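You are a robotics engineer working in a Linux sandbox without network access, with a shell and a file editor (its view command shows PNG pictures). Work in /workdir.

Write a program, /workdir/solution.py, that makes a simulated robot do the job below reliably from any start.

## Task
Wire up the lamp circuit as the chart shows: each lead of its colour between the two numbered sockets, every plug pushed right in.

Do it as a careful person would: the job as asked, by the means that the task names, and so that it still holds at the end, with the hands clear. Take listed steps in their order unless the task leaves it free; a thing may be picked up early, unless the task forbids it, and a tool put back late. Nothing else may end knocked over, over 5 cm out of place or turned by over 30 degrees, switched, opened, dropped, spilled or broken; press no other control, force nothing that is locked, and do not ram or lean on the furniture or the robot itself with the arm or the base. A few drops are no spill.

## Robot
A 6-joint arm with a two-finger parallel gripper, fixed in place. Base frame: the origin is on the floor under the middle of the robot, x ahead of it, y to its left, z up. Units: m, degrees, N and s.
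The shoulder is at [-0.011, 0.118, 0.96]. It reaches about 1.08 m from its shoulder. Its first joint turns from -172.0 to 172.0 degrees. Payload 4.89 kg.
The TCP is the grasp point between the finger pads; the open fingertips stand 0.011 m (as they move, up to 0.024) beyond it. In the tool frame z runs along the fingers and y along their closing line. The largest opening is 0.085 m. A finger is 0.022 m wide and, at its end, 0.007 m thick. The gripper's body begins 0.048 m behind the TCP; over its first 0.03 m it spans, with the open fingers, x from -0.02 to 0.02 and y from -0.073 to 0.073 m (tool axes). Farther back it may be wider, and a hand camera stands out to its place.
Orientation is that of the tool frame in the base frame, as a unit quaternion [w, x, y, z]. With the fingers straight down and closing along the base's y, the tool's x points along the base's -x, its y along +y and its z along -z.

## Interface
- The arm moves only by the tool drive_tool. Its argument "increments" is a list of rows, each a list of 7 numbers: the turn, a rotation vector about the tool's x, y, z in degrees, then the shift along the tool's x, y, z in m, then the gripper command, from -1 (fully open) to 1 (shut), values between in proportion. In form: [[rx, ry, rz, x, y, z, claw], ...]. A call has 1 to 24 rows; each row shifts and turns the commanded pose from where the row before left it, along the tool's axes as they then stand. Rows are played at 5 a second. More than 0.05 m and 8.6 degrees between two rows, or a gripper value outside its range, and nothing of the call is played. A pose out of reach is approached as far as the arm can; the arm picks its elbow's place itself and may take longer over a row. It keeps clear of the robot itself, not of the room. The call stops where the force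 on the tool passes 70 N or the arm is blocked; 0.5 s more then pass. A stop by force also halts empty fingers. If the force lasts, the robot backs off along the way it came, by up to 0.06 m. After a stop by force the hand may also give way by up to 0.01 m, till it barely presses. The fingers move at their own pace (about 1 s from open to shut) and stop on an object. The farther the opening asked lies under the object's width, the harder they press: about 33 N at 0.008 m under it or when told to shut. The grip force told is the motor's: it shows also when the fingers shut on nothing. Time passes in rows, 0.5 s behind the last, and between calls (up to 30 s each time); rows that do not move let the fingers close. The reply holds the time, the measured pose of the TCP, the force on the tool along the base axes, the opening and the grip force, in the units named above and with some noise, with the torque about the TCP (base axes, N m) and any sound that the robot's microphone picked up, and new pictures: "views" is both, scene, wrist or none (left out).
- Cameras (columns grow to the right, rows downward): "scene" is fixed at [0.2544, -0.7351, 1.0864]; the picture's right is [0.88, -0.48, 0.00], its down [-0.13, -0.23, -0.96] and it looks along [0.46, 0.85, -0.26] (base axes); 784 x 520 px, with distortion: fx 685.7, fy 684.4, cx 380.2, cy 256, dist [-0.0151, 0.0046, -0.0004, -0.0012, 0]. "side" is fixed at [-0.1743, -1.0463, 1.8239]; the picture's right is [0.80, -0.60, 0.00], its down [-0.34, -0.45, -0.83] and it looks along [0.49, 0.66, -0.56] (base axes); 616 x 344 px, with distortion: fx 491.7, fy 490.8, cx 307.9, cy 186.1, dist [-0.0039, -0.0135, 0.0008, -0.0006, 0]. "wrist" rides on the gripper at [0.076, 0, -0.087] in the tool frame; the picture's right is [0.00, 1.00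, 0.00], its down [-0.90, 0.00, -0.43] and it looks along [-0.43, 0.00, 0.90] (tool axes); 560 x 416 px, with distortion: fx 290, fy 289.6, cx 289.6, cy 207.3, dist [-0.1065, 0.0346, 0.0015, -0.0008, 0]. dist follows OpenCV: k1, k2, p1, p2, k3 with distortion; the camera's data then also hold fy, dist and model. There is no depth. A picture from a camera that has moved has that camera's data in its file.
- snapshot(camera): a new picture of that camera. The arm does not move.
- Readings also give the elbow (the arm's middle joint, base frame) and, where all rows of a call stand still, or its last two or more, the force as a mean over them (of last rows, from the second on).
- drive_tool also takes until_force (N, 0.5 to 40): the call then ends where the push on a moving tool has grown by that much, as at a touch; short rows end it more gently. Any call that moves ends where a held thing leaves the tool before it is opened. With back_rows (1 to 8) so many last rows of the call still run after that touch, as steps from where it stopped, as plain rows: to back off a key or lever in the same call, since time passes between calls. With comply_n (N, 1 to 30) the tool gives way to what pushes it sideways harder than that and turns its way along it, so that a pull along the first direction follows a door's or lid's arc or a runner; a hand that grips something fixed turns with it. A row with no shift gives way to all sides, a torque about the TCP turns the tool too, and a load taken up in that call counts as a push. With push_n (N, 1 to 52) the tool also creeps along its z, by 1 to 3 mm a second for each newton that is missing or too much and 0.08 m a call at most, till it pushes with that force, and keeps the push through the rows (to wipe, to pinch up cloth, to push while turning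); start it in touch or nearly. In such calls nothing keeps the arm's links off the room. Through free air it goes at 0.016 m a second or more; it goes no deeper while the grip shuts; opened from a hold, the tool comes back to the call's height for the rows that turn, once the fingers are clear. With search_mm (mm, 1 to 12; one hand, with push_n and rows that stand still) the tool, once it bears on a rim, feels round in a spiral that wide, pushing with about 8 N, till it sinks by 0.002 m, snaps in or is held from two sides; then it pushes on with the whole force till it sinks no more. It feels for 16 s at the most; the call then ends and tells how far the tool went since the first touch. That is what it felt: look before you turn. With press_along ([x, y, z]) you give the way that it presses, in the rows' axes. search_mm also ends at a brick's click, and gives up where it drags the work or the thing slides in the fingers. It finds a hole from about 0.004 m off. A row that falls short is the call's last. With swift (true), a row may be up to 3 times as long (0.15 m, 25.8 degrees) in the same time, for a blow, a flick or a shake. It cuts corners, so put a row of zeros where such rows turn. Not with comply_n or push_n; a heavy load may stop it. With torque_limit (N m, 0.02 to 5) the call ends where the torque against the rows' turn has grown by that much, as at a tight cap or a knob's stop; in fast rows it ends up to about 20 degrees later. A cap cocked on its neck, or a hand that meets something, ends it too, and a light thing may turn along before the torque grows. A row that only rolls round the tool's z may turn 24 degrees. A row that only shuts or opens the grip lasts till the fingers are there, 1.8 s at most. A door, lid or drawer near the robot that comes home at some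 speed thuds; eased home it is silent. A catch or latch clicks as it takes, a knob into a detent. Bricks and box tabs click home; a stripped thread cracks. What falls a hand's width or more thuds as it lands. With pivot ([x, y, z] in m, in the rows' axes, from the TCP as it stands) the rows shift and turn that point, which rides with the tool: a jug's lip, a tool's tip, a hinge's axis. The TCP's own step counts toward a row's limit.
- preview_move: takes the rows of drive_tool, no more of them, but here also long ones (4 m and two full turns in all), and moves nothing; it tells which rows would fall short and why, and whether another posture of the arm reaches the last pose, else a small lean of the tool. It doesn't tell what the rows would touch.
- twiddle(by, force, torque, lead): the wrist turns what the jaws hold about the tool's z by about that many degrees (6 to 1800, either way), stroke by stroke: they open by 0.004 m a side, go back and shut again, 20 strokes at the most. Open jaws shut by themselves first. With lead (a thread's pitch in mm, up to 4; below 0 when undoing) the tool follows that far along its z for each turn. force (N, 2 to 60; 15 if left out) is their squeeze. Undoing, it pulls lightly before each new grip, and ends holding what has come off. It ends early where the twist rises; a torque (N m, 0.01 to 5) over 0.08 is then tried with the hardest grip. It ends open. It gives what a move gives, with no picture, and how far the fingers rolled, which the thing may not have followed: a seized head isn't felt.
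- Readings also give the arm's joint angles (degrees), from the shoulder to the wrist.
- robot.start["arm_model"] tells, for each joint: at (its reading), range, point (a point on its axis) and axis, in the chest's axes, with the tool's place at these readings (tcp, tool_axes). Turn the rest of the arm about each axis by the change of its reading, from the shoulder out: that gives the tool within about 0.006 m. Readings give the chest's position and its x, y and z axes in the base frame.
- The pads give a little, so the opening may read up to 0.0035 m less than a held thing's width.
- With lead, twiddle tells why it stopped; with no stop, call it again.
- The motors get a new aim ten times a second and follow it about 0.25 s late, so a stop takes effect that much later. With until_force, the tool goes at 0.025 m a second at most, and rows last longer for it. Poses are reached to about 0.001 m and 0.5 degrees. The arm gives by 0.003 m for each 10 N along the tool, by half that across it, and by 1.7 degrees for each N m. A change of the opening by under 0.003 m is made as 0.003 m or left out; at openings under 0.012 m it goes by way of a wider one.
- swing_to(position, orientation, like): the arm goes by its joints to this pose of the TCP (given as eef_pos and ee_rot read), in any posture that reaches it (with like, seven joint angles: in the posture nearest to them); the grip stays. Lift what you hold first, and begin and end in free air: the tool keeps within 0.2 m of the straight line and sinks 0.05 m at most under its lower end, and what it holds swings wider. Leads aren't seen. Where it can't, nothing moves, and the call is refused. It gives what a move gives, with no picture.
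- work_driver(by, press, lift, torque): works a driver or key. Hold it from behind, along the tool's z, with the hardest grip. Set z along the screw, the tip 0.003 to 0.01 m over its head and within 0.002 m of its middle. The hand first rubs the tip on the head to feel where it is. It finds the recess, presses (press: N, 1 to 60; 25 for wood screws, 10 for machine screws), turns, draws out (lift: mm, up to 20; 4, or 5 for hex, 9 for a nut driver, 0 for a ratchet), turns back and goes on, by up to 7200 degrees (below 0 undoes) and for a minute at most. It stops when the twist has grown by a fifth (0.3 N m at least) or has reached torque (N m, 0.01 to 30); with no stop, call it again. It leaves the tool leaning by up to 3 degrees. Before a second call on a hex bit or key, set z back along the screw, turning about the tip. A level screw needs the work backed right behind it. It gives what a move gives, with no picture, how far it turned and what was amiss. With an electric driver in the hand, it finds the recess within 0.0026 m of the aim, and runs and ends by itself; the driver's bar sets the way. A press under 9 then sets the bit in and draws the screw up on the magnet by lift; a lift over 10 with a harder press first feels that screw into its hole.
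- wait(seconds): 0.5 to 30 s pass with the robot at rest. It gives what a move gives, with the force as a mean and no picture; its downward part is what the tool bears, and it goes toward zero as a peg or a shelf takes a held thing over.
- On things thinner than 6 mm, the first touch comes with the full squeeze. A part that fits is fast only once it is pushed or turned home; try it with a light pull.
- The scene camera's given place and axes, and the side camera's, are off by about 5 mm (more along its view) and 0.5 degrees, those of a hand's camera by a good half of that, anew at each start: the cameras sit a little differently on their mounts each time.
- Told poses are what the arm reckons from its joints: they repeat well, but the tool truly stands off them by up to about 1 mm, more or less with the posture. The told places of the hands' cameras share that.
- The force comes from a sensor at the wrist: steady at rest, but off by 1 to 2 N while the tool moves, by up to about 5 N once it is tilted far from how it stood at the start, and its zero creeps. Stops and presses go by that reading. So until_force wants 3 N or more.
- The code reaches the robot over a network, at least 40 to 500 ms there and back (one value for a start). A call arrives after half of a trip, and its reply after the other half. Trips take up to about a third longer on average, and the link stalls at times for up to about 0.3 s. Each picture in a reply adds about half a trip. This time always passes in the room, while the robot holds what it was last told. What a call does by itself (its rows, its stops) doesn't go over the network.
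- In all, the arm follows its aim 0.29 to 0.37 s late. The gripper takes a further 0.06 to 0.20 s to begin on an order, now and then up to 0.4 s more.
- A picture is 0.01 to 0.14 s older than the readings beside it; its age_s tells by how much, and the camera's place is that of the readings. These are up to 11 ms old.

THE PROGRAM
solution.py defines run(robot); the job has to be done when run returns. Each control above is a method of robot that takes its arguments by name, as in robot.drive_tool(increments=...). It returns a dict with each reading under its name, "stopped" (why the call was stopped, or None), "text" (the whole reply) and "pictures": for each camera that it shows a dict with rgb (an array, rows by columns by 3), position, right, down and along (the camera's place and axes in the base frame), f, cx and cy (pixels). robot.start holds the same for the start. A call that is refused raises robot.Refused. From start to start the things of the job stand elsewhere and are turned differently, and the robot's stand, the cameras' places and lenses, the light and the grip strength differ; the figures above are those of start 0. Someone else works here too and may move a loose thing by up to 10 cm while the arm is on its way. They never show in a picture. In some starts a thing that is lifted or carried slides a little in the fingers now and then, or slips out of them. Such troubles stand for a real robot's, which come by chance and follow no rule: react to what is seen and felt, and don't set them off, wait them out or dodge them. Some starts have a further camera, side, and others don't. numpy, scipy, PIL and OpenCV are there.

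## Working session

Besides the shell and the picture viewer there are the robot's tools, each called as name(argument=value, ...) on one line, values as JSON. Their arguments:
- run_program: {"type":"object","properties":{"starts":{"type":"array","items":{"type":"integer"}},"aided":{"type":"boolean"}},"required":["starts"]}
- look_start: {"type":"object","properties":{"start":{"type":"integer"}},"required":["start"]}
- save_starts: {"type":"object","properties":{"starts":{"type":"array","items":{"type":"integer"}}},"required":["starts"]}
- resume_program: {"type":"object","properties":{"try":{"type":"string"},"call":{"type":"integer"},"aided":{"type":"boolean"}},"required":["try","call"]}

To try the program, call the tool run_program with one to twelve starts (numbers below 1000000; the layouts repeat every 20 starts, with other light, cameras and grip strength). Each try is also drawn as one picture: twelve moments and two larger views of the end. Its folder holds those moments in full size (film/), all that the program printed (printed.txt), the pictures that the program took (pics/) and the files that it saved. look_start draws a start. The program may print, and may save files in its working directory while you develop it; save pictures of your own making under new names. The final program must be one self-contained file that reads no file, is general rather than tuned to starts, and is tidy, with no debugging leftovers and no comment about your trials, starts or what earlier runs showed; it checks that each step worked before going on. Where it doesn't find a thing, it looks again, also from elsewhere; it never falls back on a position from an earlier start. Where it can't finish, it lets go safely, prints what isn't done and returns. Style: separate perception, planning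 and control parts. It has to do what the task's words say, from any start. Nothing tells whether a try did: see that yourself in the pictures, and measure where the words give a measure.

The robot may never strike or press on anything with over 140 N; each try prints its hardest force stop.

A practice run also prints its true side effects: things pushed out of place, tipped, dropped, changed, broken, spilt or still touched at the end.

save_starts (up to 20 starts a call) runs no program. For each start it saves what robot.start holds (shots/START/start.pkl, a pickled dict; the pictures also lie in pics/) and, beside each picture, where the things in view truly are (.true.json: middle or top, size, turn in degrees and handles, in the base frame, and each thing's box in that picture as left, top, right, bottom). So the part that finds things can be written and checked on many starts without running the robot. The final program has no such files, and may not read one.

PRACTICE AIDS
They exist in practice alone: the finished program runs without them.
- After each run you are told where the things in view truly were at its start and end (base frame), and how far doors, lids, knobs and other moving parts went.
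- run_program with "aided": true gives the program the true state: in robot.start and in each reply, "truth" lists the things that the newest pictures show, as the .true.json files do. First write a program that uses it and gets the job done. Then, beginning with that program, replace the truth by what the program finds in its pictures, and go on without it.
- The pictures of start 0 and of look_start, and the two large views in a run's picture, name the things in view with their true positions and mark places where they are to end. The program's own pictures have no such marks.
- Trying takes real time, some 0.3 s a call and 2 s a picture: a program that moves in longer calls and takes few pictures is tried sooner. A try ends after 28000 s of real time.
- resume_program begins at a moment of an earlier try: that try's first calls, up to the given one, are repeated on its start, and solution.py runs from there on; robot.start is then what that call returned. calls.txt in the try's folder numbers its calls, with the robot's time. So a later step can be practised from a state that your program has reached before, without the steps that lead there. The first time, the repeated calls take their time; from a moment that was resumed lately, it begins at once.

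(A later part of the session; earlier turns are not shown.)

```bash
cd /workdir; cat src/10_base.py src/20_sockets.py
```

```text
"""Wire up the lamp circuit: seven leads, fourteen plugs, as the chart shows.

Parts: apparatus, geometry, perception, planning, control, job. Units: m, degrees, N.
"""
import itertools
import re
from collections import Counter
from dataclasses import dataclass, field, replace
from functools import cached_property

import cv2
import numpy as np
from scipy import ndimage
from scipy.optimize import least_squares
from scipy.spatial.transform import Rotation

# ======================================================================== apparatus

COLOURS = ("red", "yellow", "green", "blue", "black")
# Colours as multiples of the bench top's colour, which cancels light and colour cast.
LEAD_RGB = np.array([[1.22, 0.33, 0.36], [1.63, 1.19, 0.40], [0.43, 0.70, 0.46],
                     [0.34, 0.50, 1.03], [0.37, 0.32, 0.38]], np.float32)

# Sockets 1 to 14 on the fronts of the boxes: ring colour and distance from socket 1.
RING_COLOURS = ("yellow", "yellow", "red", "black", "red", "black", "yellow", "yellow",
                "yellow", "yellow", "yellow", "yellow", "red", "black")
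SOCKET_SPACING = np.array([0, 52, 119, 171, 238, 290, 357, 409, 472.5, 505.5, 538.5, 571.5, 635, 687]) / 1000
SOCKET_HEIGHT = 0.026
RING_RADIUS = 0.008

# The chart: each lead's colour and its two sockets.
CHART = (("red", 3, 2), ("red", 1, 5), ("yellow", 6, 9), ("yellow", 11, 8), ("black", 7, 4),
         ("green", 10, 13), ("blue", 12, 14))

# A plug along its axis, from the middle of its body.
BODY_HALF = 0.0168
BODY_RADIUS = 0.006
PIN_TIP = 0.0343
PIN_RADIUS = 0.002
SLEEVE_END = -0.028
SLEEVE_SECTIONS = ((-0.021, 0.0035), (-0.023, 0.0032), (-0.025, 0.0029))
CABLE_RADIUS = 0.0018
CABLE_LENGTH = 0.40

# The boxes and the chart seen from the side: (from this far behind the fronts, this high).
BOX_PROFILE = ((-0.003, 0.052), (0.012, 0.100), (0.075, 0.450))

# The hand.
ARM_REACH = 1.08
ARM_GIVE = np.array([0.00015, 0.00015, 0.0003])  # per newton, with the fingers down
FULL_OPENING = 0.085
FINGER_REACH = 0.0243
FINGER_HALF_WIDTH = 0.011
FINGER_THICKNESS = 0.0075
LARGEST_YAW = 125.0

# ======================================================================== geometry

UP = np.array([0.0, 0.0, 1.0])
AHEAD = np.array([1.0, 0.0, 0.0])
FINGERS_DOWN = np.diag([-1.0, 1.0, -1.0])


def heading(yaw, pitch=0.0):
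    """Unit vector of a direction."""
    yaw, pitch = np.radians([yaw, pitch])
    return np.array([np.cos(yaw) * np.cos(pitch), np.sin(yaw) * np.cos(pitch), np.sin(pitch)])


def bearing(vector):
    return float(np.degrees(np.arctan2(vector[1], vector[0])))


def wrap(angle):
    return (angle + 180.0) % 360.0 - 180.0


def attitude(yaw, pitch=0.0):
    """The turn that takes x to a direction, without roll."""
    return Rotation.from_euler("ZY", [yaw, -pitch], degrees=True).as_matrix()


def hand_axes(yaw, tilt=0.0):
    """Tool axes with the fingers down, facing along yaw, and raised forward by tilt."""
    return attitude(yaw, tilt) @ FINGERS_DOWN


def every_millimetre(line):
    """Evenly spaced points along a line with corners."""
    lengths = np.r_[0, np.cumsum(np.linalg.norm(np.diff(line, axis=0), axis=1))]
    return np.column_stack([np.interp(np.arange(0, lengths[-1] + 0.001, 0.001), lengths, v) for v in np.transpose(line)])


def sample(image, pixels):
    """Bilinear values of an image at pixels given as (..., 2) columns and rows."""
    pixels = np.asarray(pixels, np.float32)
    flat = pixels.reshape(-1, 2)
    padded = np.resize(flat, (-(-len(flat) // 1024), 1024, 2)) if len(flat) > 1024 else flat[None]
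    values = cv2.remap(image, padded, None, cv2.INTER_LINEAR, borderMode=cv2.BORDER_REPLICATE)
    return values.reshape(-1, *image.shape[2:])[:len(flat)].reshape(pixels.shape[:-1] + image.shape[2:])


class View:
    """A picture of the hand camera. mount corrects the told place: a turn and a shift."""

    def __init__(self, picture, mount=np.zeros(6)):
        self.rgb = np.asarray(picture["rgb"], np.float32)
        self.focal = np.array([picture["f"], picture.get("fy", picture["f"])], float)
        self.centre = np.array([picture["cx"], picture["cy"]], float)
        self.dist = np.array(picture.get("dist", np.zeros(5)), float)
        self.told_position = np.array(picture["position"], float)
        u, _, vt = np.linalg.svd(np.array([picture["right"], picture["down"], picture["along"]], float).T)
        self.told_axes = u @ vt
        self.set_mount(mount)

    @cached_property
    def tint(self):
        """Median colour of the pale green bench top; where too little of it shows, an estimate."""
        pixels = cv2.blur(self.rgb, (5, 5)).reshape(-1, 3)
        r, g, b = pixels.T
        bench = (g > 1.04 * r) & (g > 1.04 * b) & (g < 1.35 * r) & (g < 1.4 * b) & (g > 70)
        if bench.sum() < 3000:
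            return max(np.percentile(g, 70), 1.0) * np.array([0.88, 1.0, 0.86])
        return np.median(pixels[bench], axis=0)

    def set_mount(self, mount):
        self.axes = self.told_axes @ Rotation.from_rotvec(mount[:3]).as_matrix()
        self.position = self.told_position + self.told_axes @ mount[3:]

    def project(self, points):
        local = (np.asarray(points, float) - self.position) @ self.axes
        depth = np.maximum(local[..., 2], 1e-3)
        x, y = np.clip(local[..., 0] / depth, -2, 2), np.clip(local[..., 1] / depth, -2, 2)
        k1, k2, p1, p2, k3 = self.dist
        r2 = x * x + y * y
        gain = 1 + r2 * (k1 + r2 * (k2 + r2 * k3))
        bent = np.stack([x * gain + 2 * p1 * x * y + p2 * (r2 + 2 * x * x),
                         y * gain + p1 * (r2 + 2 * y * y) + 2 * p2 * x * y], -1)
        return bent * self.focal + self.centre

    def rays(self, pixels):
        matrix = np.array([[self.focal[0], 0, self.centre[0]], [0, self.focal[1], self.centre[1]], [0, 0, 1]])
        flat = cv2.undistortPointsIter(np.asarray(pixels, float).reshape(-1, 1, 2), matrix, self.dist,
                                       None, None, (cv2.TERM_CRITERIA_COUNT, 20, 0)).reshape(-1, 2)
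        rays = np.c_[flat, np.ones(len(flat))] @ self.axes.T
        return rays / np.linalg.norm(rays, axis=1, keepdims=True)

    def shows(self, pixels, margin=2):
        rows, columns = self.rgb.shape[:2]
        return ((pixels[..., 0] >= margin) & (pixels[..., 0] < columns - margin)
                & (pixels[..., 1] >= margin) & (pixels[..., 1] < rows - margin))


@dataclass
class Row:
    """The row of boxes. Its frame lies on the bench: x into the sockets, y to the left."""
    middle: np.ndarray
    yaw: float
    offsets: np.ndarray = field(default_factory=lambda: SOCKET_SPACING[-1] / 2 - SOCKET_SPACING)

    @property
    def axes(self):
        return np.column_stack([heading(self.yaw), heading(self.yaw + 90), UP])

    @property
    def origin(self):
        return self.middle - SOCKET_HEIGHT * UP

    def to_base(self, points):
        return self.origin + np.asarray(points, float) @ self.axes.T

    def from_base(self, points):
        return (np.asarray(points, float) - self.origin) @ self.axes

    @property
    def sockets(self):
        return self.middle + np.outer(self.offsets, heading(self.yaw + 90))


# ======================================================================== perception: sockets


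def ring_maps(view):
    """How much each pixel looks like a small yellow, red or black spot."""
    r, g, b = (view.rgb / view.tint).transpose(2, 0, 1)
    planes = {"yellow": np.minimum(0.75 * r, g) - b, "red": 0.5 * (r - 1.3 * g), "black": -0.5 * r}
    return {name: cv2.GaussianBlur(plane, (0, 0), 1.5) - cv2.GaussianBlur(plane, (0, 0), 4.0)
            for name, plane in planes.items()}


def find_row(view):
    """The row's rough place from one far picture: pairs of yellow spots vote for the pattern."""
    maps = ring_maps(view)
    peaks = (maps["yellow"] == ndimage.maximum_filter(maps["yellow"], 7)) & (maps["yellow"] > 0.025)
    pixels = np.argwhere(peaks)[:, ::-1]
    rays = view.rays(pixels) if len(pixels) else np.zeros((0, 3))
    rays = rays[rays[:, 2] < -0.2]
    floor = rays / -rays[:, 2:]
    left, right = np.nonzero(floor[:, None, 1] - floor[None, :, 1] > 0.2)
    span = floor[right] - floor[left]
    length = np.linalg.norm(span, axis=1)
    best, best_score = None, 0.55
    for i, j in ((0, 11), (1, 10), (0, 7), (1, 6), (6, 11)):
        drop = (SOCKET_SPACING[j] - SOCKET_SPACING[i]) / length
        keep = (drop > 0.12) & (drop < 0.5) & (np.abs(span[:, 0]) < 0.7 * length)
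        if not keep.any():
            continue
        way = span[keep] / length[keep, None]
        first = view.position + floor[left[keep]] * drop[keep, None]
        points = first[:, None] + (SOCKET_SPACING - SOCKET_SPACING[i])[None, :, None] * way[:, None]
        spots = view.project(points)
        hits = np.stack([sample(maps[name], spots[:, k]) for k, name in enumerate(RING_COLOURS)], 1)
        between = sample(maps["yellow"], (spots[:, 1:] + spots[:, :-1]) / 2)
        score = ((np.clip(hits / 0.05, -1, 1) * view.shows(spots)).mean(1)
                 - np.clip(between / 0.05, 0, 1).mean(1))
        score[np.linalg.norm(points.mean(1)[:, :2], axis=1) > ARM_REACH] = 0
        k = int(np.argmax(score))
        if score[k] > best_score:
            best_score = score[k]
            best = Row((points[k, 0] + points[k, -1]) / 2, bearing(way[k]) + 90)
    return best


def find_ring(view, row, socket, reach):
    """Pixel of a socket's middle, sought within reach of where it is expected, or None."""
    cell = 0.0004
    half, rim = int((0.011 + reach) / cell), int(0.0105 / cell)
    steps = np.arange(-half, half + 1) * cell
    across = row.axes[:, 1]
    pixels = view.project(socket + steps[None, :, None] * across + steps[:, None, None] * UP)
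    if not view.shows(pixels).all():
        return None
    patch = sample(np.ascontiguousarray(view.rgb[..., 2]), pixels)
    radius = np.hypot(*np.mgrid[-rim:rim + 1, -rim:rim + 1]) * cell
    template = np.clip((radius - RING_RADIUS) / 0.0015, -1, 1).astype(np.float32)
    mask = ((radius > 0.0045) & (radius < 0.0105)).astype(np.float32)
    match = np.nan_to_num(cv2.matchTemplate(patch, template, cv2.TM_CCOEFF_NORMED, mask=mask), posinf=0)
    i, j = np.unravel_index(np.argmax(match), match.shape)
    if match[i, j] < 0.88 or min(i, j) == 0 or max(i, j) == len(match) - 1:
        return None
    up, left = (k + rim - half + (a - c) / (2 * (a - 2 * b + c))
                for k, (a, b, c) in ((i, match[i - 1:i + 2, j]), (j, match[i, j - 1:j + 2])))
    return view.project(socket + cell * (left * across + up * UP))


def adjust_row(views, row):
    """Fit the row, each socket and the camera's mount to the rings in near pictures."""
    nominal, mount = row.offsets, np.zeros(6)
    guess = np.r_[mount, row.middle, row.yaw, np.zeros(len(nominal))]
    spread = np.r_[np.full(3, 0.006), np.full(3, 0.003), np.full(3, 0.05), 5.0, np.full(len(nominal), 0.002)]

    def unpack(values):
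        for view in views:
            view.set_mount(values[:6])
        return Row(values[6:9], values[9], nominal + values[10:])

    def errors(scaled, seen):
        sockets = unpack(guess + scaled * spread).sockets
        pixels = [view.project(sockets)[k] - pixel for view, k, pixel in seen]
        return np.r_[np.ravel(pixels) / 0.4, scaled]

    scaled = np.zeros(len(guess))
    for reach in (0.012, 0.004):
        seen = [(view, k, find_ring(view, row, socket, reach))
                for view in views for k, socket in enumerate(row.sockets)]
        seen = [entry for entry in seen if entry[2] is not None]
        if len(seen) < 20:
            return None
        fit = least_squares(errors, scaled, args=(seen,), loss="soft_l1", f_scale=2.0)
        scaled = fit.x
        row = unpack(guess + scaled * spread)
    if len({k for _, k, _ in seen}) < len(nominal) or np.median(np.abs(fit.fun)) > 2:
        return None
    return row, (guess + scaled * spread)[:6]
```

```bash
cd /workdir; cat src/30_leads.py
```

```text
# ======================================================================== perception: leads

# What the open hand hides of the picture: corners of one half, in focal lengths from the middle.
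HAND_OUTLINE = np.array([(0.0, 0.55), (-0.36, 0.55), (-0.30, 0.30), (-0.31, 0.10), (-0.47, 0.10), (-0.62, 0.34),
                         (-0.90, 0.36), (-1.1, 0.52), (-1.1, 1.0), (0.0, 1.0)])


def clear_of_hand(view):
    """Mask of the pixels that the open hand does not hide."""
    mask = np.ones(view.rgb.shape[:2], np.uint8)
    for side in (1, -1):
        cv2.fillPoly(mask, [np.int32(HAND_OUTLINE * (side, 1) * view.focal + view.centre)], 0)
    return mask


def coverage(image, ground, shade=0.16):
    """Share of each pixel that each lead colour covers; both inputs in bench colours.

    A pixel is explained as a lead's colour mixed with the ground, in somewhat more or less light.
    """
    noise = 0.035
    change = image - ground
    gg = (ground * ground).sum(-1) + (noise / shade) ** 2
    gc, cc = (ground * change).sum(-1), (change * change).sum(-1)
    costs, shares = [], []
    for colour in LEAD_RGB:
        way = colour - ground
        ww, wg, wc = (way * way).sum(-1) + 1e-4, (way * ground).sum(-1), (way * change).sum(-1)
        amount = np.clip((wc * gg - wg * gc) / (ww * gg - wg * wg), 0, 1.6)
        light = (gc - amount * wg) / gg
        costs.append(cc + amount * (amount * ww - 2 * wc) - light * light * gg)
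        shares.append(np.clip(amount / np.maximum(1 + light, 0.3), 0, 1))
    costs = np.stack(costs, -1)
    least = costs.min(-1, keepdims=True)
    weights = np.exp((least - costs) / (2 * noise ** 2))
    fits = np.clip(2 - np.sqrt(np.maximum(least, 0)) / 0.14, 0, 1)
    return (np.stack(shares, -1) * weights / weights.sum(-1, keepdims=True) * fits).astype(np.float32)


@dataclass
class Grid:
    """Square cells over a level patch, in the row's frame."""
    corner: np.ndarray
    shape: tuple
    cell: float = 0.001
    height: float = BODY_RADIUS

    @classmethod
    def around(cls, point, reach, cell=0.001, height=BODY_RADIUS):
        count = 2 * int(reach / cell)
        return cls(np.asarray(point)[:2] - reach, (count, count), cell, height)

    @property
    def points(self):
        return np.stack(np.mgrid[:self.shape[0], :self.shape[1]], -1) * self.cell + self.corner

    def pixels(self, points):
        return ((np.asarray(points)[..., :2] - self.corner) / self.cell)[..., ::-1]

    def read(self, image, points):
        return sample(image, self.pixels(points))

    def draw(self, image, points, width, value=1):
        line = np.int32(np.round(self.pixels(points) * 8))
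        cv2.polylines(image, [line], False, value, max(1, int(round(width / self.cell))), shift=3)


WHOLE_BENCH = Grid(np.array([-0.44, -0.62]), (460, 1240))


class Sheet:
    """One picture laid flat on a grid, with the coverage of each lead colour."""

    def __init__(self, view, row, grid):
        self.view, self.grid, self.eye = view, grid, row.from_base(view.position)
        cells = np.dstack([grid.points, np.full(grid.shape, grid.height)])
        pixels = view.project(row.to_base(cells)).astype(np.float32)
        clear = cv2.remap(clear_of_hand(view), pixels, None, cv2.INTER_NEAREST)
        self.seen = (clear > 0) & view.shows(pixels, 1)
        flat = cv2.remap(view.rgb, pixels, None, cv2.INTER_LINEAR, borderMode=cv2.BORDER_REPLICATE)
        self.image = (flat / view.tint).astype(np.float32)
        self.ground = self._ground()
        self.cover = coverage(self.image, self.ground) * self.seen[..., None]

    def _ground(self):
        """The picture without the leads: bench where bench lies all round, else the local median."""
        small, seen = self.image[::2, ::2], self.seen[::2, ::2]
        if seen.any():
            small = small[tuple(ndimage.distance_transform_edt(~seen, return_distances=False, return_indices=True))]
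        small = cv2.blur(small, (2, 2))
        median = cv2.medianBlur(np.uint8(np.clip(small * 128, 0, 255)), 25).astype(np.float32) / 128
        level = np.maximum(small.mean(-1), 0.01)
        bench = np.float32((np.abs(small / level[..., None] - 1).max(-1) < 0.07) & (level > 0.72) & seen)
        weight = cv2.GaussianBlur(bench, (0, 0), 6)[..., None]
        near = cv2.GaussianBlur(small * bench[..., None], (0, 0), 6) / np.maximum(weight, 1e-3)
        inside = cv2.morphologyEx(bench, cv2.MORPH_CLOSE, np.ones((25, 25)))[..., None] > 0
        return cv2.resize(np.where(inside & (weight > 0.02), near, median), self.grid.shape[::-1])

    def flatten(self, points):
        """Where points above or below the grid's level show on it."""
        rays = np.asarray(points) - self.eye
        return self.eye[:2] + rays[..., :2] * ((self.grid.height - self.eye[2]) / rays[..., 2:])


class Mosaic:
    """Sheets joined: each spot is taken from the nearest camera that saw it."""

    def __init__(self, sheets, favourite=None):
        self.sheets, self.grid = sheets, sheets[0].grid
        cells = self.grid.points
        distances = [np.where(s.seen, np.linalg.norm(cells - s.eye[:2], axis=-1) * (0.4 if s is favourite else 1), 9)
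                     for s in sheets]
        self.source = np.argmin(distances, axis=0)
        self.seen = np.any([s.seen for s in sheets], axis=0)
        self.cover, ground = sheets[0].cover.copy(), sheets[0].ground.copy()
        for k, sheet in enumerate(sheets[1:], 1):
            own = self.source == k
            self.cover[own], ground[own] = sheet.cover[own], sheet.ground[own]
        self.top = self.seen & (ground[..., 1] > 0.66)

    def sheet_at(self, point):
        column, line = np.clip(self.grid.pixels(point), 0, np.array(self.grid.shape[::-1]) - 1).astype(int)
        return self.sheets[self.source[line, column]]


@dataclass(eq=False)
class Plug:
    """A plug in the row's frame: the middle of its body, the way its pin points, its socket if in one."""
    colour: str
    middle: np.ndarray
    yaw: float
    pitch: float = 0.0
    score: float = 0.0
    socket: int = None

    @classmethod
    def seated(cls, colour, row, socket):
        return cls(colour, np.array([-BODY_HALF, row.offsets[socket], SOCKET_HEIGHT]), 0.0, score=1.3, socket=socket)

    @property
    def axes(self):
        return attitude(self.yaw, self.pitch)

    def point(self, along):
        return self.middle + np.multiply.outer(along, heading(self.yaw, self.pitch))

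    def moved(self, turn, shift):
        way = turn @ heading(self.yaw, self.pitch)
        return replace(self, middle=turn @ self.middle + shift, yaw=bearing(way), pitch=np.degrees(np.arcsin(way[2])))


def plug_scores(grid, cover, middles, yaws):
    """How well a coverage plane shows a plug, with its sleeve and cable, at each middle and yaw."""
    cos, sin = np.cos(np.radians(yaws))[:, None], np.sin(np.radians(yaws))[:, None]

    def mean(alongs, sides):
        along, side = np.array(list(itertools.product(alongs, sides))).T / 1000
        offsets = np.stack([cos * along - sin * side, sin * along + cos * side], -1)
        return grid.read(cover, middles[:, None, None] + offsets[None]).mean(-1)

    body = mean(range(-15, 16, 5), (-4.5, 0, 4.5))
    sleeve = mean((-21, -24, -27), (-1.5, 1.5))
    cable = mean((-32, -36, -40), (0,))
    front = mean((21, 24, 27), (-3, 0, 3))
    neck = mean((-23, -27), (-6.5, 6.5))
    flanks = mean(range(-14, 15, 7), (-9.5, 9.5))
    return body + 0.3 * sleeve + 0.15 * cable - 0.35 * front - 0.3 * neck - 0.4 * flanks


def best_plug(grid, planes, colour, middle, yaw, reach):
    """The plug within reach cells of a guess that all the coverage planes show best."""
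    middles = middle[:2] + np.mgrid[-reach:reach + 1, -reach:reach + 1].reshape(2, -1).T * grid.cell
    yaws = yaw + np.arange(-3, 4) * reach
    scores = np.min([plug_scores(grid, plane, middles, yaws) for plane in planes], axis=0)
    k, j = np.unravel_index(np.argmax(scores), scores.shape)
    return Plug(colour, np.r_[middles[k], BODY_RADIUS], float(wrap(yaws[j])), score=float(scores.max()))


def find_plugs(mosaic, colour, seated=(), least=0.7):
    """Loose plugs of one colour, best first. One whose direction is in doubt is given both ways round."""
    grid = mosaic.grid
    whole = mosaic.cover[..., COLOURS.index(colour)] * mosaic.top
    for plug, (index, sheet) in itertools.product(seated, enumerate(mosaic.sheets)):
        if plug.colour == colour:
            wiped = np.ones(grid.shape, np.uint8)
            grid.draw(wiped, sheet.flatten(plug.point([BODY_HALF, -BODY_HALF - 0.004])), 0.017, 0)
            whole *= wiped | (mosaic.source != index)
    unclaimed = whole.copy()
    middles = grid.points[::2, ::2][cv2.blur(whole, (7, 7))[::2, ::2] > 0.6]
    middles = middles[middles[:, 0] < -0.006]
    if not len(middles):
        return []
    yaws = np.arange(-180, 180, 7.5)
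    scores = plug_scores(grid, whole, middles, yaws)
    plugs = []
    while len(plugs) < 12 and scores.max() > least - 0.1:
        k, j = np.unravel_index(np.argmax(scores), scores.shape)
        plug = best_plug(grid, (whole, unclaimed), colour, middles[k], yaws[j], 2)
        twin = best_plug(grid, (whole, unclaimed), colour, plug.middle, plug.yaw + 180, 4)
        if plug.score > least:
            plugs += [plug, twin] if twin.score > plug.score - 0.3 else [plug]
        grid.draw(unclaimed, plug.point([-0.013, 0.013]), 0.013, 0)
        close = np.linalg.norm(middles - plug.middle[:2], axis=1)
        scores[close < 0.008] = -1
        again = (close >= 0.008) & (close < 0.045)
        if again.any():
            scores[again] = np.minimum(scores[again], plug_scores(grid, unclaimed, middles[again], yaws))
    return plugs


CABLE_STEP = 0.005
STUB_LENGTH = 0.18


def cable_evidence(mosaic, colour):
    """Per cell: above zero where this colour's cable shows, about zero where it could be hidden."""
    k = COLOURS.index(colour)
    own = mosaic.cover[..., k]
    ridge = own - cv2.morphologyEx(own, cv2.MORPH_OPEN, np.ones((19, 19)))
    evidence = np.clip((ridge - 0.3) / 0.35, -0.8, 0.8) + 0.2 * ridge
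    others = cv2.dilate(mosaic.cover.sum(-1) - own, np.ones((3, 3))) > 0.4
    return np.where(others | ~mosaic.top, np.clip(evidence, -0.1, np.where(mosaic.top, 1, 0.5)), evidence).astype(np.float32)


def trace_cable(grid, evidence, start, yaw, ends=None):
    """Follow a cable by a beam search. Gives the best path, and the best (score, path) to each end.

    start and ends are where sleeves end; each end is a point with the yaw of its plug.
    """
    turns = np.radians([0, 4, -4, 9, -9, 16, -16, 25, -25, 36, -36])
    spots = start + np.outer([-0.002, 0, 0.002], heading(yaw + 90)[:2])
    ways, scores = np.full(3, np.radians(yaw + 180)), np.zeros(3)
    history, reached = [(spots, np.zeros(3, int))], {}

    def path(index):
        points = []
        for places, parents in history[::-1]:
            points.append(places[index])
            index = parents[index]
        return np.array(points[::-1])

    longest = None
    for count in range(1, int((1.15 * CABLE_LENGTH if ends else STUB_LENGTH) / CABLE_STEP) + 1):
        parents = np.repeat(np.arange(len(spots)), len(turns))
        turn = np.tile(turns, len(spots))
        ways = ways[parents] + turn
        step = CABLE_STEP * np.c_[np.cos(ways), np.sin(ways)]
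        spots = spots[parents] + step
        scores = (scores[parents] + (grid.read(evidence, spots) + grid.read(evidence, spots - step / 2)) / 2
                  - 2.2 * turn ** 2)
        order = np.argsort(-scores)
        keys = np.round(spots[order] / 0.002) @ [1, 2000] + 1e7 * np.round(ways[order] / 0.15)
        keep = order[np.sort(np.unique(keys, return_index=True)[1])[:700]]
        spots, ways, scores = spots[keep], ways[keep], scores[keep]
        history.append((spots, parents[keep]))
        length = count * CABLE_STEP
        if length <= STUB_LENGTH:
            longest = (scores[0] / count, path(0))
        for name, (point, end_yaw) in (ends or {}).items():
            miss, slant = np.linalg.norm(spots - point, axis=1), 1 - np.cos(ways - np.radians(end_yaw))
            rated = ((scores - 500 * miss - 8 * slant) / count - 3 * max(0, abs(length / CABLE_LENGTH - 1) - 0.06))
            rated[miss > 0.012] = -9
            k = int(np.argmax(rated))
            if rated[k] > reached.get(name, (-1,))[0]:
                reached[name] = (rated[k], path(k))
    return longest, reached


@dataclass(eq=False)
class Lead:
    """The plugs of one lead that were found, and its cable from the first of them on."""
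    plugs: tuple
    cable: np.ndarray
    score: float

    def cable_from(self, plug):
        return self.cable if plug is self.plugs[0] else self.cable[::-1]

    @property
    def crosses_itself(self):
        points = every_millimetre(self.cable)
        return bool(np.triu(np.linalg.norm(points[:, None] - points, axis=-1) < 0.0015, 50).any())


def distinct(plugs):
    return all(np.linalg.norm(a.middle - b.middle) > 0.008 for a, b in itertools.combinations(plugs, 2))


def find_leads(mosaic, colour, seated, anchors, count, ghosts):
    """Up to count unfinished leads of a colour. anchors are the seated plugs of those that are half done.

    ghosts are what looked like plugs from afar, but not from near.
    """
    loose = [plug for plug in find_plugs(mosaic, colour, seated) if not any(
        ghost.colour == colour and np.linalg.norm(ghost.middle - plug.middle) < 0.015 for ghost in ghosts)]
    options, common = [], cable_evidence(mosaic, colour)
    for plug in anchors + loose:
        sheet, anchored = mosaic.sheet_at(plug.middle), plug.socket is not None
        evidence = cable_evidence(Mosaic(mosaic.sheets, sheet), colour) if anchored else common
        ends = {other: (other.point(SLEEVE_END)[:2], other.yaw) for other in loose if distinct([plug, other])}
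        start = sheet.flatten(plug.point(SLEEVE_END))
        (quality, stub), reached = trace_cable(mosaic.grid, evidence, start, plug.yaw, ends)
        options += [Lead((plug, other), cable, 1.5 * score + 0.3 * (plug.score + other.score) + anchored)
                    for other, (score, cable) in reached.items() if score > 0.15]
        if anchored or (quality > 0.2 and plug.score > 0.9):
            options.append(Lead((plug,), stub, 0.25 * quality + 0.2 * plug.score + anchored))
    choices = [choice for size in range(count + 1) for choice in itertools.combinations(options, size)
               if distinct([plug for lead in choice for plug in lead.plugs])]
    leads = list(max(choices, key=lambda choice: sum(lead.score for lead in choice)))
    return complete_by_elimination(leads, options) if len(leads) == count else leads


def complete_by_elimination(leads, options):
    """If only one half-done lead lacks its other plug, the plug that is left over is that one."""
    lone = [lead for lead in leads if len(lead.plugs) == 1]
    taken = [plug for lead in leads for plug in lead.plugs]
    spare = [lead for lead in options if len(lead.plugs) == 1 and distinct([*taken, *lead.plugs])]
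    if len(lone) != 1 or lone[0].plugs[0].socket is None or not spare:
        return leads
    end = max(spare, key=lambda lead: lead.score)
    return [Lead(lead.plugs + end.plugs, end.cable[::-1], lead.score) if lead in lone else lead for lead in leads]


def crossings(mosaic, cable):
    """For each millimetre of a cable and each colour, whether a cable of that colour runs across it there."""
    points = every_millimetre(cable)
    normals = np.gradient(ndimage.uniform_filter1d(points, 7, axis=0, mode="nearest"), axis=0)[:, ::-1] * (1, -1)
    normals /= np.linalg.norm(normals, axis=1, keepdims=True) + 1e-9
    beside = [ndimage.maximum_filter1d(mosaic.grid.read(mosaic.cover, points + side * normals), 25, axis=0)
              for side in (0.006, -0.006)]
    return np.minimum(*beside) > 0.4
```

```bash
cd /workdir; cat src/35_fit.py
```

```text
# ======================================================================== perception: one plug, closely

PIN_CONTRAST = np.array([0.5, -0.75, 0.5])
LARGEST_GAP = 0.0009


def contrast_of(colour):
    """The mix of channels that best tells a lead's colour from the bench, lit or shaded."""
    difference = LEAD_RGB[COLOURS.index(colour)] - 1
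    mix = difference - 0.6 * difference.mean()
    return mix / np.linalg.norm(mix)


def rim(directions):
    """Points on the body's section, a square with round corners, in given directions from its axis."""
    return directions * BODY_RADIUS / np.linalg.norm(directions, 3.5, axis=-1, keepdims=True)


def outline(eye, held):
    """A plug's outline as seen from eye, all in its own frame: points, outward directions, which are the pin's."""
    axis = np.array([1.0, 0.0, 0.0])
    up = eye * (0, 1, 1) / np.hypot(*eye[1:])
    side = np.cross(up, axis)
    marks = []
    for out in (side, -side):
        marks += [(t * axis + r * out, out, False) for t, r in SLEEVE_SECTIONS]
        marks += [(t * axis + 0.8 * PIN_RADIUS * out, out, True) for t in (0.025, 0.027, 0.029)]
        if not held:
            fan = rim(out + np.outer(np.linspace(-1, 1, 21), up))
            marks += [(t * axis + fan[np.argmax(fan @ out)], out, False) for t in np.linspace(-0.014, 0.014, 11)]
    for end, angles in ((1, (-45, -35, -20, 20, 35, 45)), (-1, (-56, -50, -44, 44, 50, 56))):
        for angle in np.radians(angles):
            spoke = np.sin(angle) * side - end * np.sign(eye[0] - end * BODY_HALF) * np.cos(angle) * up
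            marks.append((end * BODY_HALF * axis + rim(spoke), end * axis, False))
    ray = PIN_TIP * axis - eye
    ahead = axis - ray[0] * ray / (ray @ ray)
    ahead /= np.linalg.norm(ahead)
    marks += [((PIN_TIP - PIN_RADIUS) * axis + PIN_RADIUS * ahead + t * side, ahead, True) for t in (-0.0004, 0, 0.0004)]
    return map(np.array, zip(*marks))


def find_edges(view, row, plug, reach, held):
    """Edges of the picture near a plug's outline: the outline's points, edge pixels, normals and weights."""
    points, outward, pin = outline((row.from_base(view.position) - plug.middle) @ plug.axes, held)
    pixels = view.project(row.to_base(plug.middle + points @ plug.axes.T))
    normals = view.project(row.to_base(plug.middle + (points + 0.001 * outward) @ plug.axes.T)) - pixels
    normals /= np.linalg.norm(normals, axis=1, keepdims=True)
    contrasts = np.where(pin[:, None], PIN_CONTRAST, contrast_of(plug.colour))
    steps = np.arange(-reach - 1, reach + 1.01, 0.25)
    lines = (pixels[:, None, None] + steps[None, :, None, None] * normals[:, None, None]
             + np.array([-0.7, 0, 0.7])[None, None, :, None] * (normals[:, ::-1] * (1, -1))[:, None, None])
    profiles = (sample(view.rgb, lines).mean(2) / view.tint * contrasts[:, None]).sum(-1)
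    drops = -ndimage.gaussian_filter1d(profiles, 2.5, axis=1, order=1, mode="nearest") * 4
    best = np.argmax(drops * np.exp(-0.5 * (steps / (1.5 * reach)) ** 2), axis=1)
    strength = drops[np.arange(len(best)), best]
    bumps = np.maximum(drops - 0.6 * strength[:, None], 0) * (np.abs(steps - steps[best, None]) < 2)
    offsets = (bumps * steps).sum(1) / np.maximum(bumps.sum(1), 1e-9)
    weights = np.clip(strength / np.where(pin, 0.04, 0.05) - 0.3, 0, 1) * (np.abs(offsets) < reach) * view.shows(pixels)
    return points, pixels + offsets[:, None] * normals, normals, weights * np.where(pin, 0.6, 1)


def fit_plug(views, row, plug, spread, held=False, reaches=(5, 2.5, 2)):
    """Refine a plug's pose from its edges. Gives the plug and the share of its outline that agrees.

    spread tells how far off the guess may be: along, sideways, up, yaw, pitch.
    """
    def posed(values):
        shift = values[:5] * spread
        return replace(plug, middle=plug.middle + plug.axes @ shift[:3], yaw=plug.yaw + shift[3],
                       pitch=plug.pitch + shift[4])

    def misses(values, edges):
        trial = posed(values)
        return np.concatenate([
            ((pixels - view.project(row.to_base(trial.middle + points @ trial.axes.T))) * normals).sum(1)
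            for view, (points, pixels, normals, _) in zip(views, edges)]) - 0.1 * values[5]

    values = np.zeros(6)
    for reach in reaches:
        edges = [find_edges(view, row, posed(values), reach, held) for view in views]
        weights = np.concatenate([edge[3] for edge in edges])
        values = least_squares(lambda v: np.r_[weights * misses(v, edges) / (0.2 * reach), v], values,
                               loss="cauchy", f_scale=1.5, max_nfev=12).x
    agreeing = (weights > 0.2) & (np.abs(misses(values, edges)) < 1)
    return posed(values), float(agreeing.mean())


def measure_loose(views, row, plug):
    """A loose plug's exact pose; one that lies flat within the error is taken to lie flat."""
    free, agreement = fit_plug(views, row, plug, (0.003, 0.003, 0.004, 6, 10), reaches=(7, 4, 2.5, 2))
    if abs(free.middle[2] - BODY_RADIUS - 0.0005) > 0.0016 or abs(free.pitch) > 2.7:
        return free, agreement
    flat = replace(free, middle=np.r_[free.middle[:2], BODY_RADIUS], pitch=0.0)
    return fit_plug(views, row, flat, (0.002, 0.002, 1e-6, 3, 1e-3), reaches=(2.5, 2))[0], agreement


def disc(diameter):
    return cv2.getStructuringElement(cv2.MORPH_ELLIPSE, (diameter, diameter))


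def grow(mask, cells):
    return cv2.dilate(np.uint8(mask), disc(2 * cells + 1)) > 0


def at_least(mask, diameter):
    """The parts of a mask that are so many cells thick."""
    return cv2.morphologyEx(np.uint8(mask), cv2.MORPH_OPEN, disc(diameter)) > 0


def bridged(mask, length):
    """A mask with its straight gaps up to that many cells filled."""
    result = np.zeros(mask.shape, bool)
    for yaw in range(0, 180, 10):
        line, arm = np.zeros((length, length), np.uint8), np.int32(np.round(length // 2 * heading(yaw)[:2]))
        cv2.line(line, length // 2 - arm, length // 2 + arm, 1)
        result |= cv2.morphologyEx(np.uint8(mask), cv2.MORPH_CLOSE, line | line[::-1, ::-1]) > 0
    return result


def black_and_metal(sheet, coloured):
    """Masks of black things and of pins. Beside a colour, black counts only as part of a black thing."""
    smooth = cv2.blur(sheet.image, (3, 3))
    grey = at_least((smooth[..., 1] < 0.95 * smooth.mean(-1)) & ~grow(coloured, 2) & sheet.seen, 2)
    metal = at_least(grey & (smooth.mean(-1) > 0.7), 2)
    low, high = sheet.image.min(-1), sheet.image.max(-1)
    dark = (high < 0.56) & (low > 0.6 * high) & (sheet.image[..., 1] < 1.02 * sheet.image.mean(-1)) & sheet.seen
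    sure = grey & ~metal
    dark = at_least(dark & ~grow(sheet.cover[..., [0, 3]].sum(-1) > 0.5, 1), 2) | sure
    labels, count = ndimage.label(grow(dark, 1))
    sizes = np.bincount(labels[sure & (high < 0.56)], minlength=count + 1)
    return dark & (sizes[labels] > 25), metal


class Surroundings:
    """What lies round a plug, from two near sheets: masks of things that are not the plug or its cable.

    any: all of them. tall: those higher than a flat cable. thick: plug bodies. fixed: seated plugs.
    The plug's cable is trusted only as far as it follows guide, its course as seen from afar.
    """

    def __init__(self, sheets, plug, guide, seated):
        self.sheets, self.grid, self.plug = sheets, sheets[0].grid, plug
        mosaic = Mosaic(sheets)
        self.seen = sheets[0].seen & sheets[1].seen
        evidence = np.mean([cable_evidence(Mosaic([sheet]), plug.colour) for sheet in sheets], axis=0)
        start = np.mean([sheet.flatten(plug.point(SLEEVE_END)) for sheet in sheets], axis=0)
        self.cable = trace_cable(self.grid, evidence, start, plug.yaw)[0][1]
        on_course = np.linalg.norm(self.cable - guide[:len(self.cable)], axis=1) < 0.016
        self.cable_shows = (self.grid.read(evidence, self.cable) > 0.25) & np.logical_and.accumulate(on_course)
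        solid, foreign, tall = zip(*[self._analyse(sheet) for sheet in sheets])
        raised = [foreign[k] & ~grow(solid[1 - k], 1) & self.seen for k in (0, 1)]
        self.any = foreign[0] | foreign[1] | ~mosaic.seen
        self.thick = at_least(foreign[0], 9) | at_least(foreign[1], 9)
        self.tall = tall[0] | tall[1] | (grow(at_least(raised[0] | raised[1], 2), 3) & self.any)
        fixed = np.zeros(self.grid.shape, np.uint8)
        for other in seated:
            self.grid.draw(fixed, other.point([BODY_HALF, -BODY_HALF + 0.004]), 2 * BODY_RADIUS)
            self.grid.draw(fixed, other.point([0, SLEEVE_END - 0.012]), 0.006)
        self.fixed = fixed > 0

    def _analyse(self, sheet):
        """Masks of one sheet: all solid things, those that are foreign, and those that look tall."""
        plug, grid = self.plug, self.grid
        coloured = sheet.cover[..., :4].sum(-1) > 0.5
        black, metal = black_and_metal(sheet, coloured)
        solid = coloured | black | metal
        alike = black if plug.colour == "black" else sheet.cover[..., COLOURS.index(plug.colour)] > 0.3
        body, rest = np.zeros((2, *grid.shape), np.uint8)
        corners = [(x, y, z) for x in (-BODY_HALF, BODY_HALF) for y in (-0.006, 0.006) for z in (-0.004, 0.005)]
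        spots = grid.pixels(sheet.flatten(plug.middle + np.array(corners) @ plug.axes.T))
        cv2.fillConvexPoly(body, cv2.convexHull(np.int32(np.round(spots))), 1)
        grid.draw(body, sheet.flatten(plug.point([0, SLEEVE_END])), 0.007)
        grid.draw(rest, sheet.flatten(plug.point([0, PIN_TIP])), 0.008)
        grid.draw(rest, self.cable, 0.008)
        own = grow(body, 2) | (rest > 0)
        unlike = at_least((coloured | black) & ~alike, 2)
        foreign = at_least(solid & ~own, 2) | unlike
        hidden = own & alike & bridged(foreign & ~metal, 31) & ~foreign
        across = ((unlike | hidden) & at_least(body, 3) & ~grow(body == 0, 2)) | (foreign & alike & grow(body, 3))
        tall = foreign & (at_least(solid & ~own, 7) | grow(metal & ~own, 1) | grow(across, 12))
        return solid, foreign | hidden, tall | across

    def area(self, mask, point, yaw, alongs, sides):
        """Square millimetres of a mask in the two strips left and right of a line through point."""
        along, side = np.meshgrid(np.arange(alongs[0], alongs[1], 0.001), np.arange(sides[0], sides[1], 0.001))
        spots = [point[:2] + along[..., None] * heading(yaw)[:2] + sign * side[..., None] * heading(yaw + 90)[:2]
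                 for sign in (1, -1)]
        return float(self.grid.read(np.float32(mask), np.array(spots)).sum())


def measure_held(view, row, plug):
    """The held plug's exact pose. If it is not about where it was gripped, it is sought more widely."""
    best, agreement = fit_plug([view], row, plug, (0.001, 0.001, 0.0008, 1.0, 3), held=True, reaches=(4, 2.5, 2))
    if agreement > 0.75:
        return best, agreement
    pivot = plug.point(-0.005)
    for along, pitch in itertools.product((0, -0.004, 0.004), (0, -8, 8, -17, 17)):
        way = heading(plug.yaw, plug.pitch + pitch)
        guess = replace(plug, middle=pivot + (0.005 + along) * way, pitch=plug.pitch + pitch)
        trial, share = fit_plug([view], row, guess, (0.003, 0.001, 0.001, 1.0, 6), held=True, reaches=(6, 3, 2))
        if share > agreement + 0.1:
            best, agreement = trial, share
    return best, agreement


def ring_beside_pin(view, row, hole):
    """How far left of its expected place a socket shows between the fingers, or None."""
    cell = 0.0002
    steps = np.arange(-35, 36) * cell
    spots = hole + steps[None, :, None] * np.array([0, 1, 0]) + steps[:, None, None] * UP
    patch = sample(view.rgb.mean(-1), view.project(row.to_base(spots)))
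    radius = np.hypot(*np.mgrid[-20:21, -20:21]) * cell
    template = np.float32(np.exp(-0.5 * ((radius - 0.003) / 0.0008) ** 2) - np.clip((0.0024 - radius) / 0.001, 0, 1))
    match = cv2.matchTemplate(patch, template, cv2.TM_CCOEFF_NORMED, mask=np.float32(radius < 0.0036))
    line, column = np.unravel_index(np.argmax(np.nan_to_num(match, posinf=0)), match.shape)
    return (column - 15) * cell if match[line, column] > 0.7 and 0 < column < 30 else None


def measure_gap(view, row, plug):
    """How far a plug stands out of its socket, by the rear edge of its body; None if no plug shows there."""
    def colours(points):
        return sample(view.rgb, view.project(row.to_base(points))) / view.tint

    points, outward, _ = outline(row.from_base(view.position) - plug.middle, held=False)
    gaps = np.arange(-0.002, 0.018, 0.0002)
    rear = plug.middle + points[outward[:, 0] < -0.9] - gaps[:, None, None] * AHEAD
    edge = (colours(rear + 0.001 * AHEAD) - colours(rear - 0.001 * AHEAD)) @ contrast_of(plug.colour)
    gap = float(gaps[np.argmax(edge.mean(1) * np.where(gaps < LARGEST_GAP, 1, 0.4))])
    body = colours(plug.point(np.arange(-0.012, 0.004, 0.001) - gap) + BODY_RADIUS / 2 * UP)
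    share = coverage(body, np.ones_like(body), shade=0.3)[:, COLOURS.index(plug.colour)].mean()
    log('gap', plug.socket + 1, round(gap * 1000, 1), round(share, 2), 1)
    return gap if share > 0.3 else None
```

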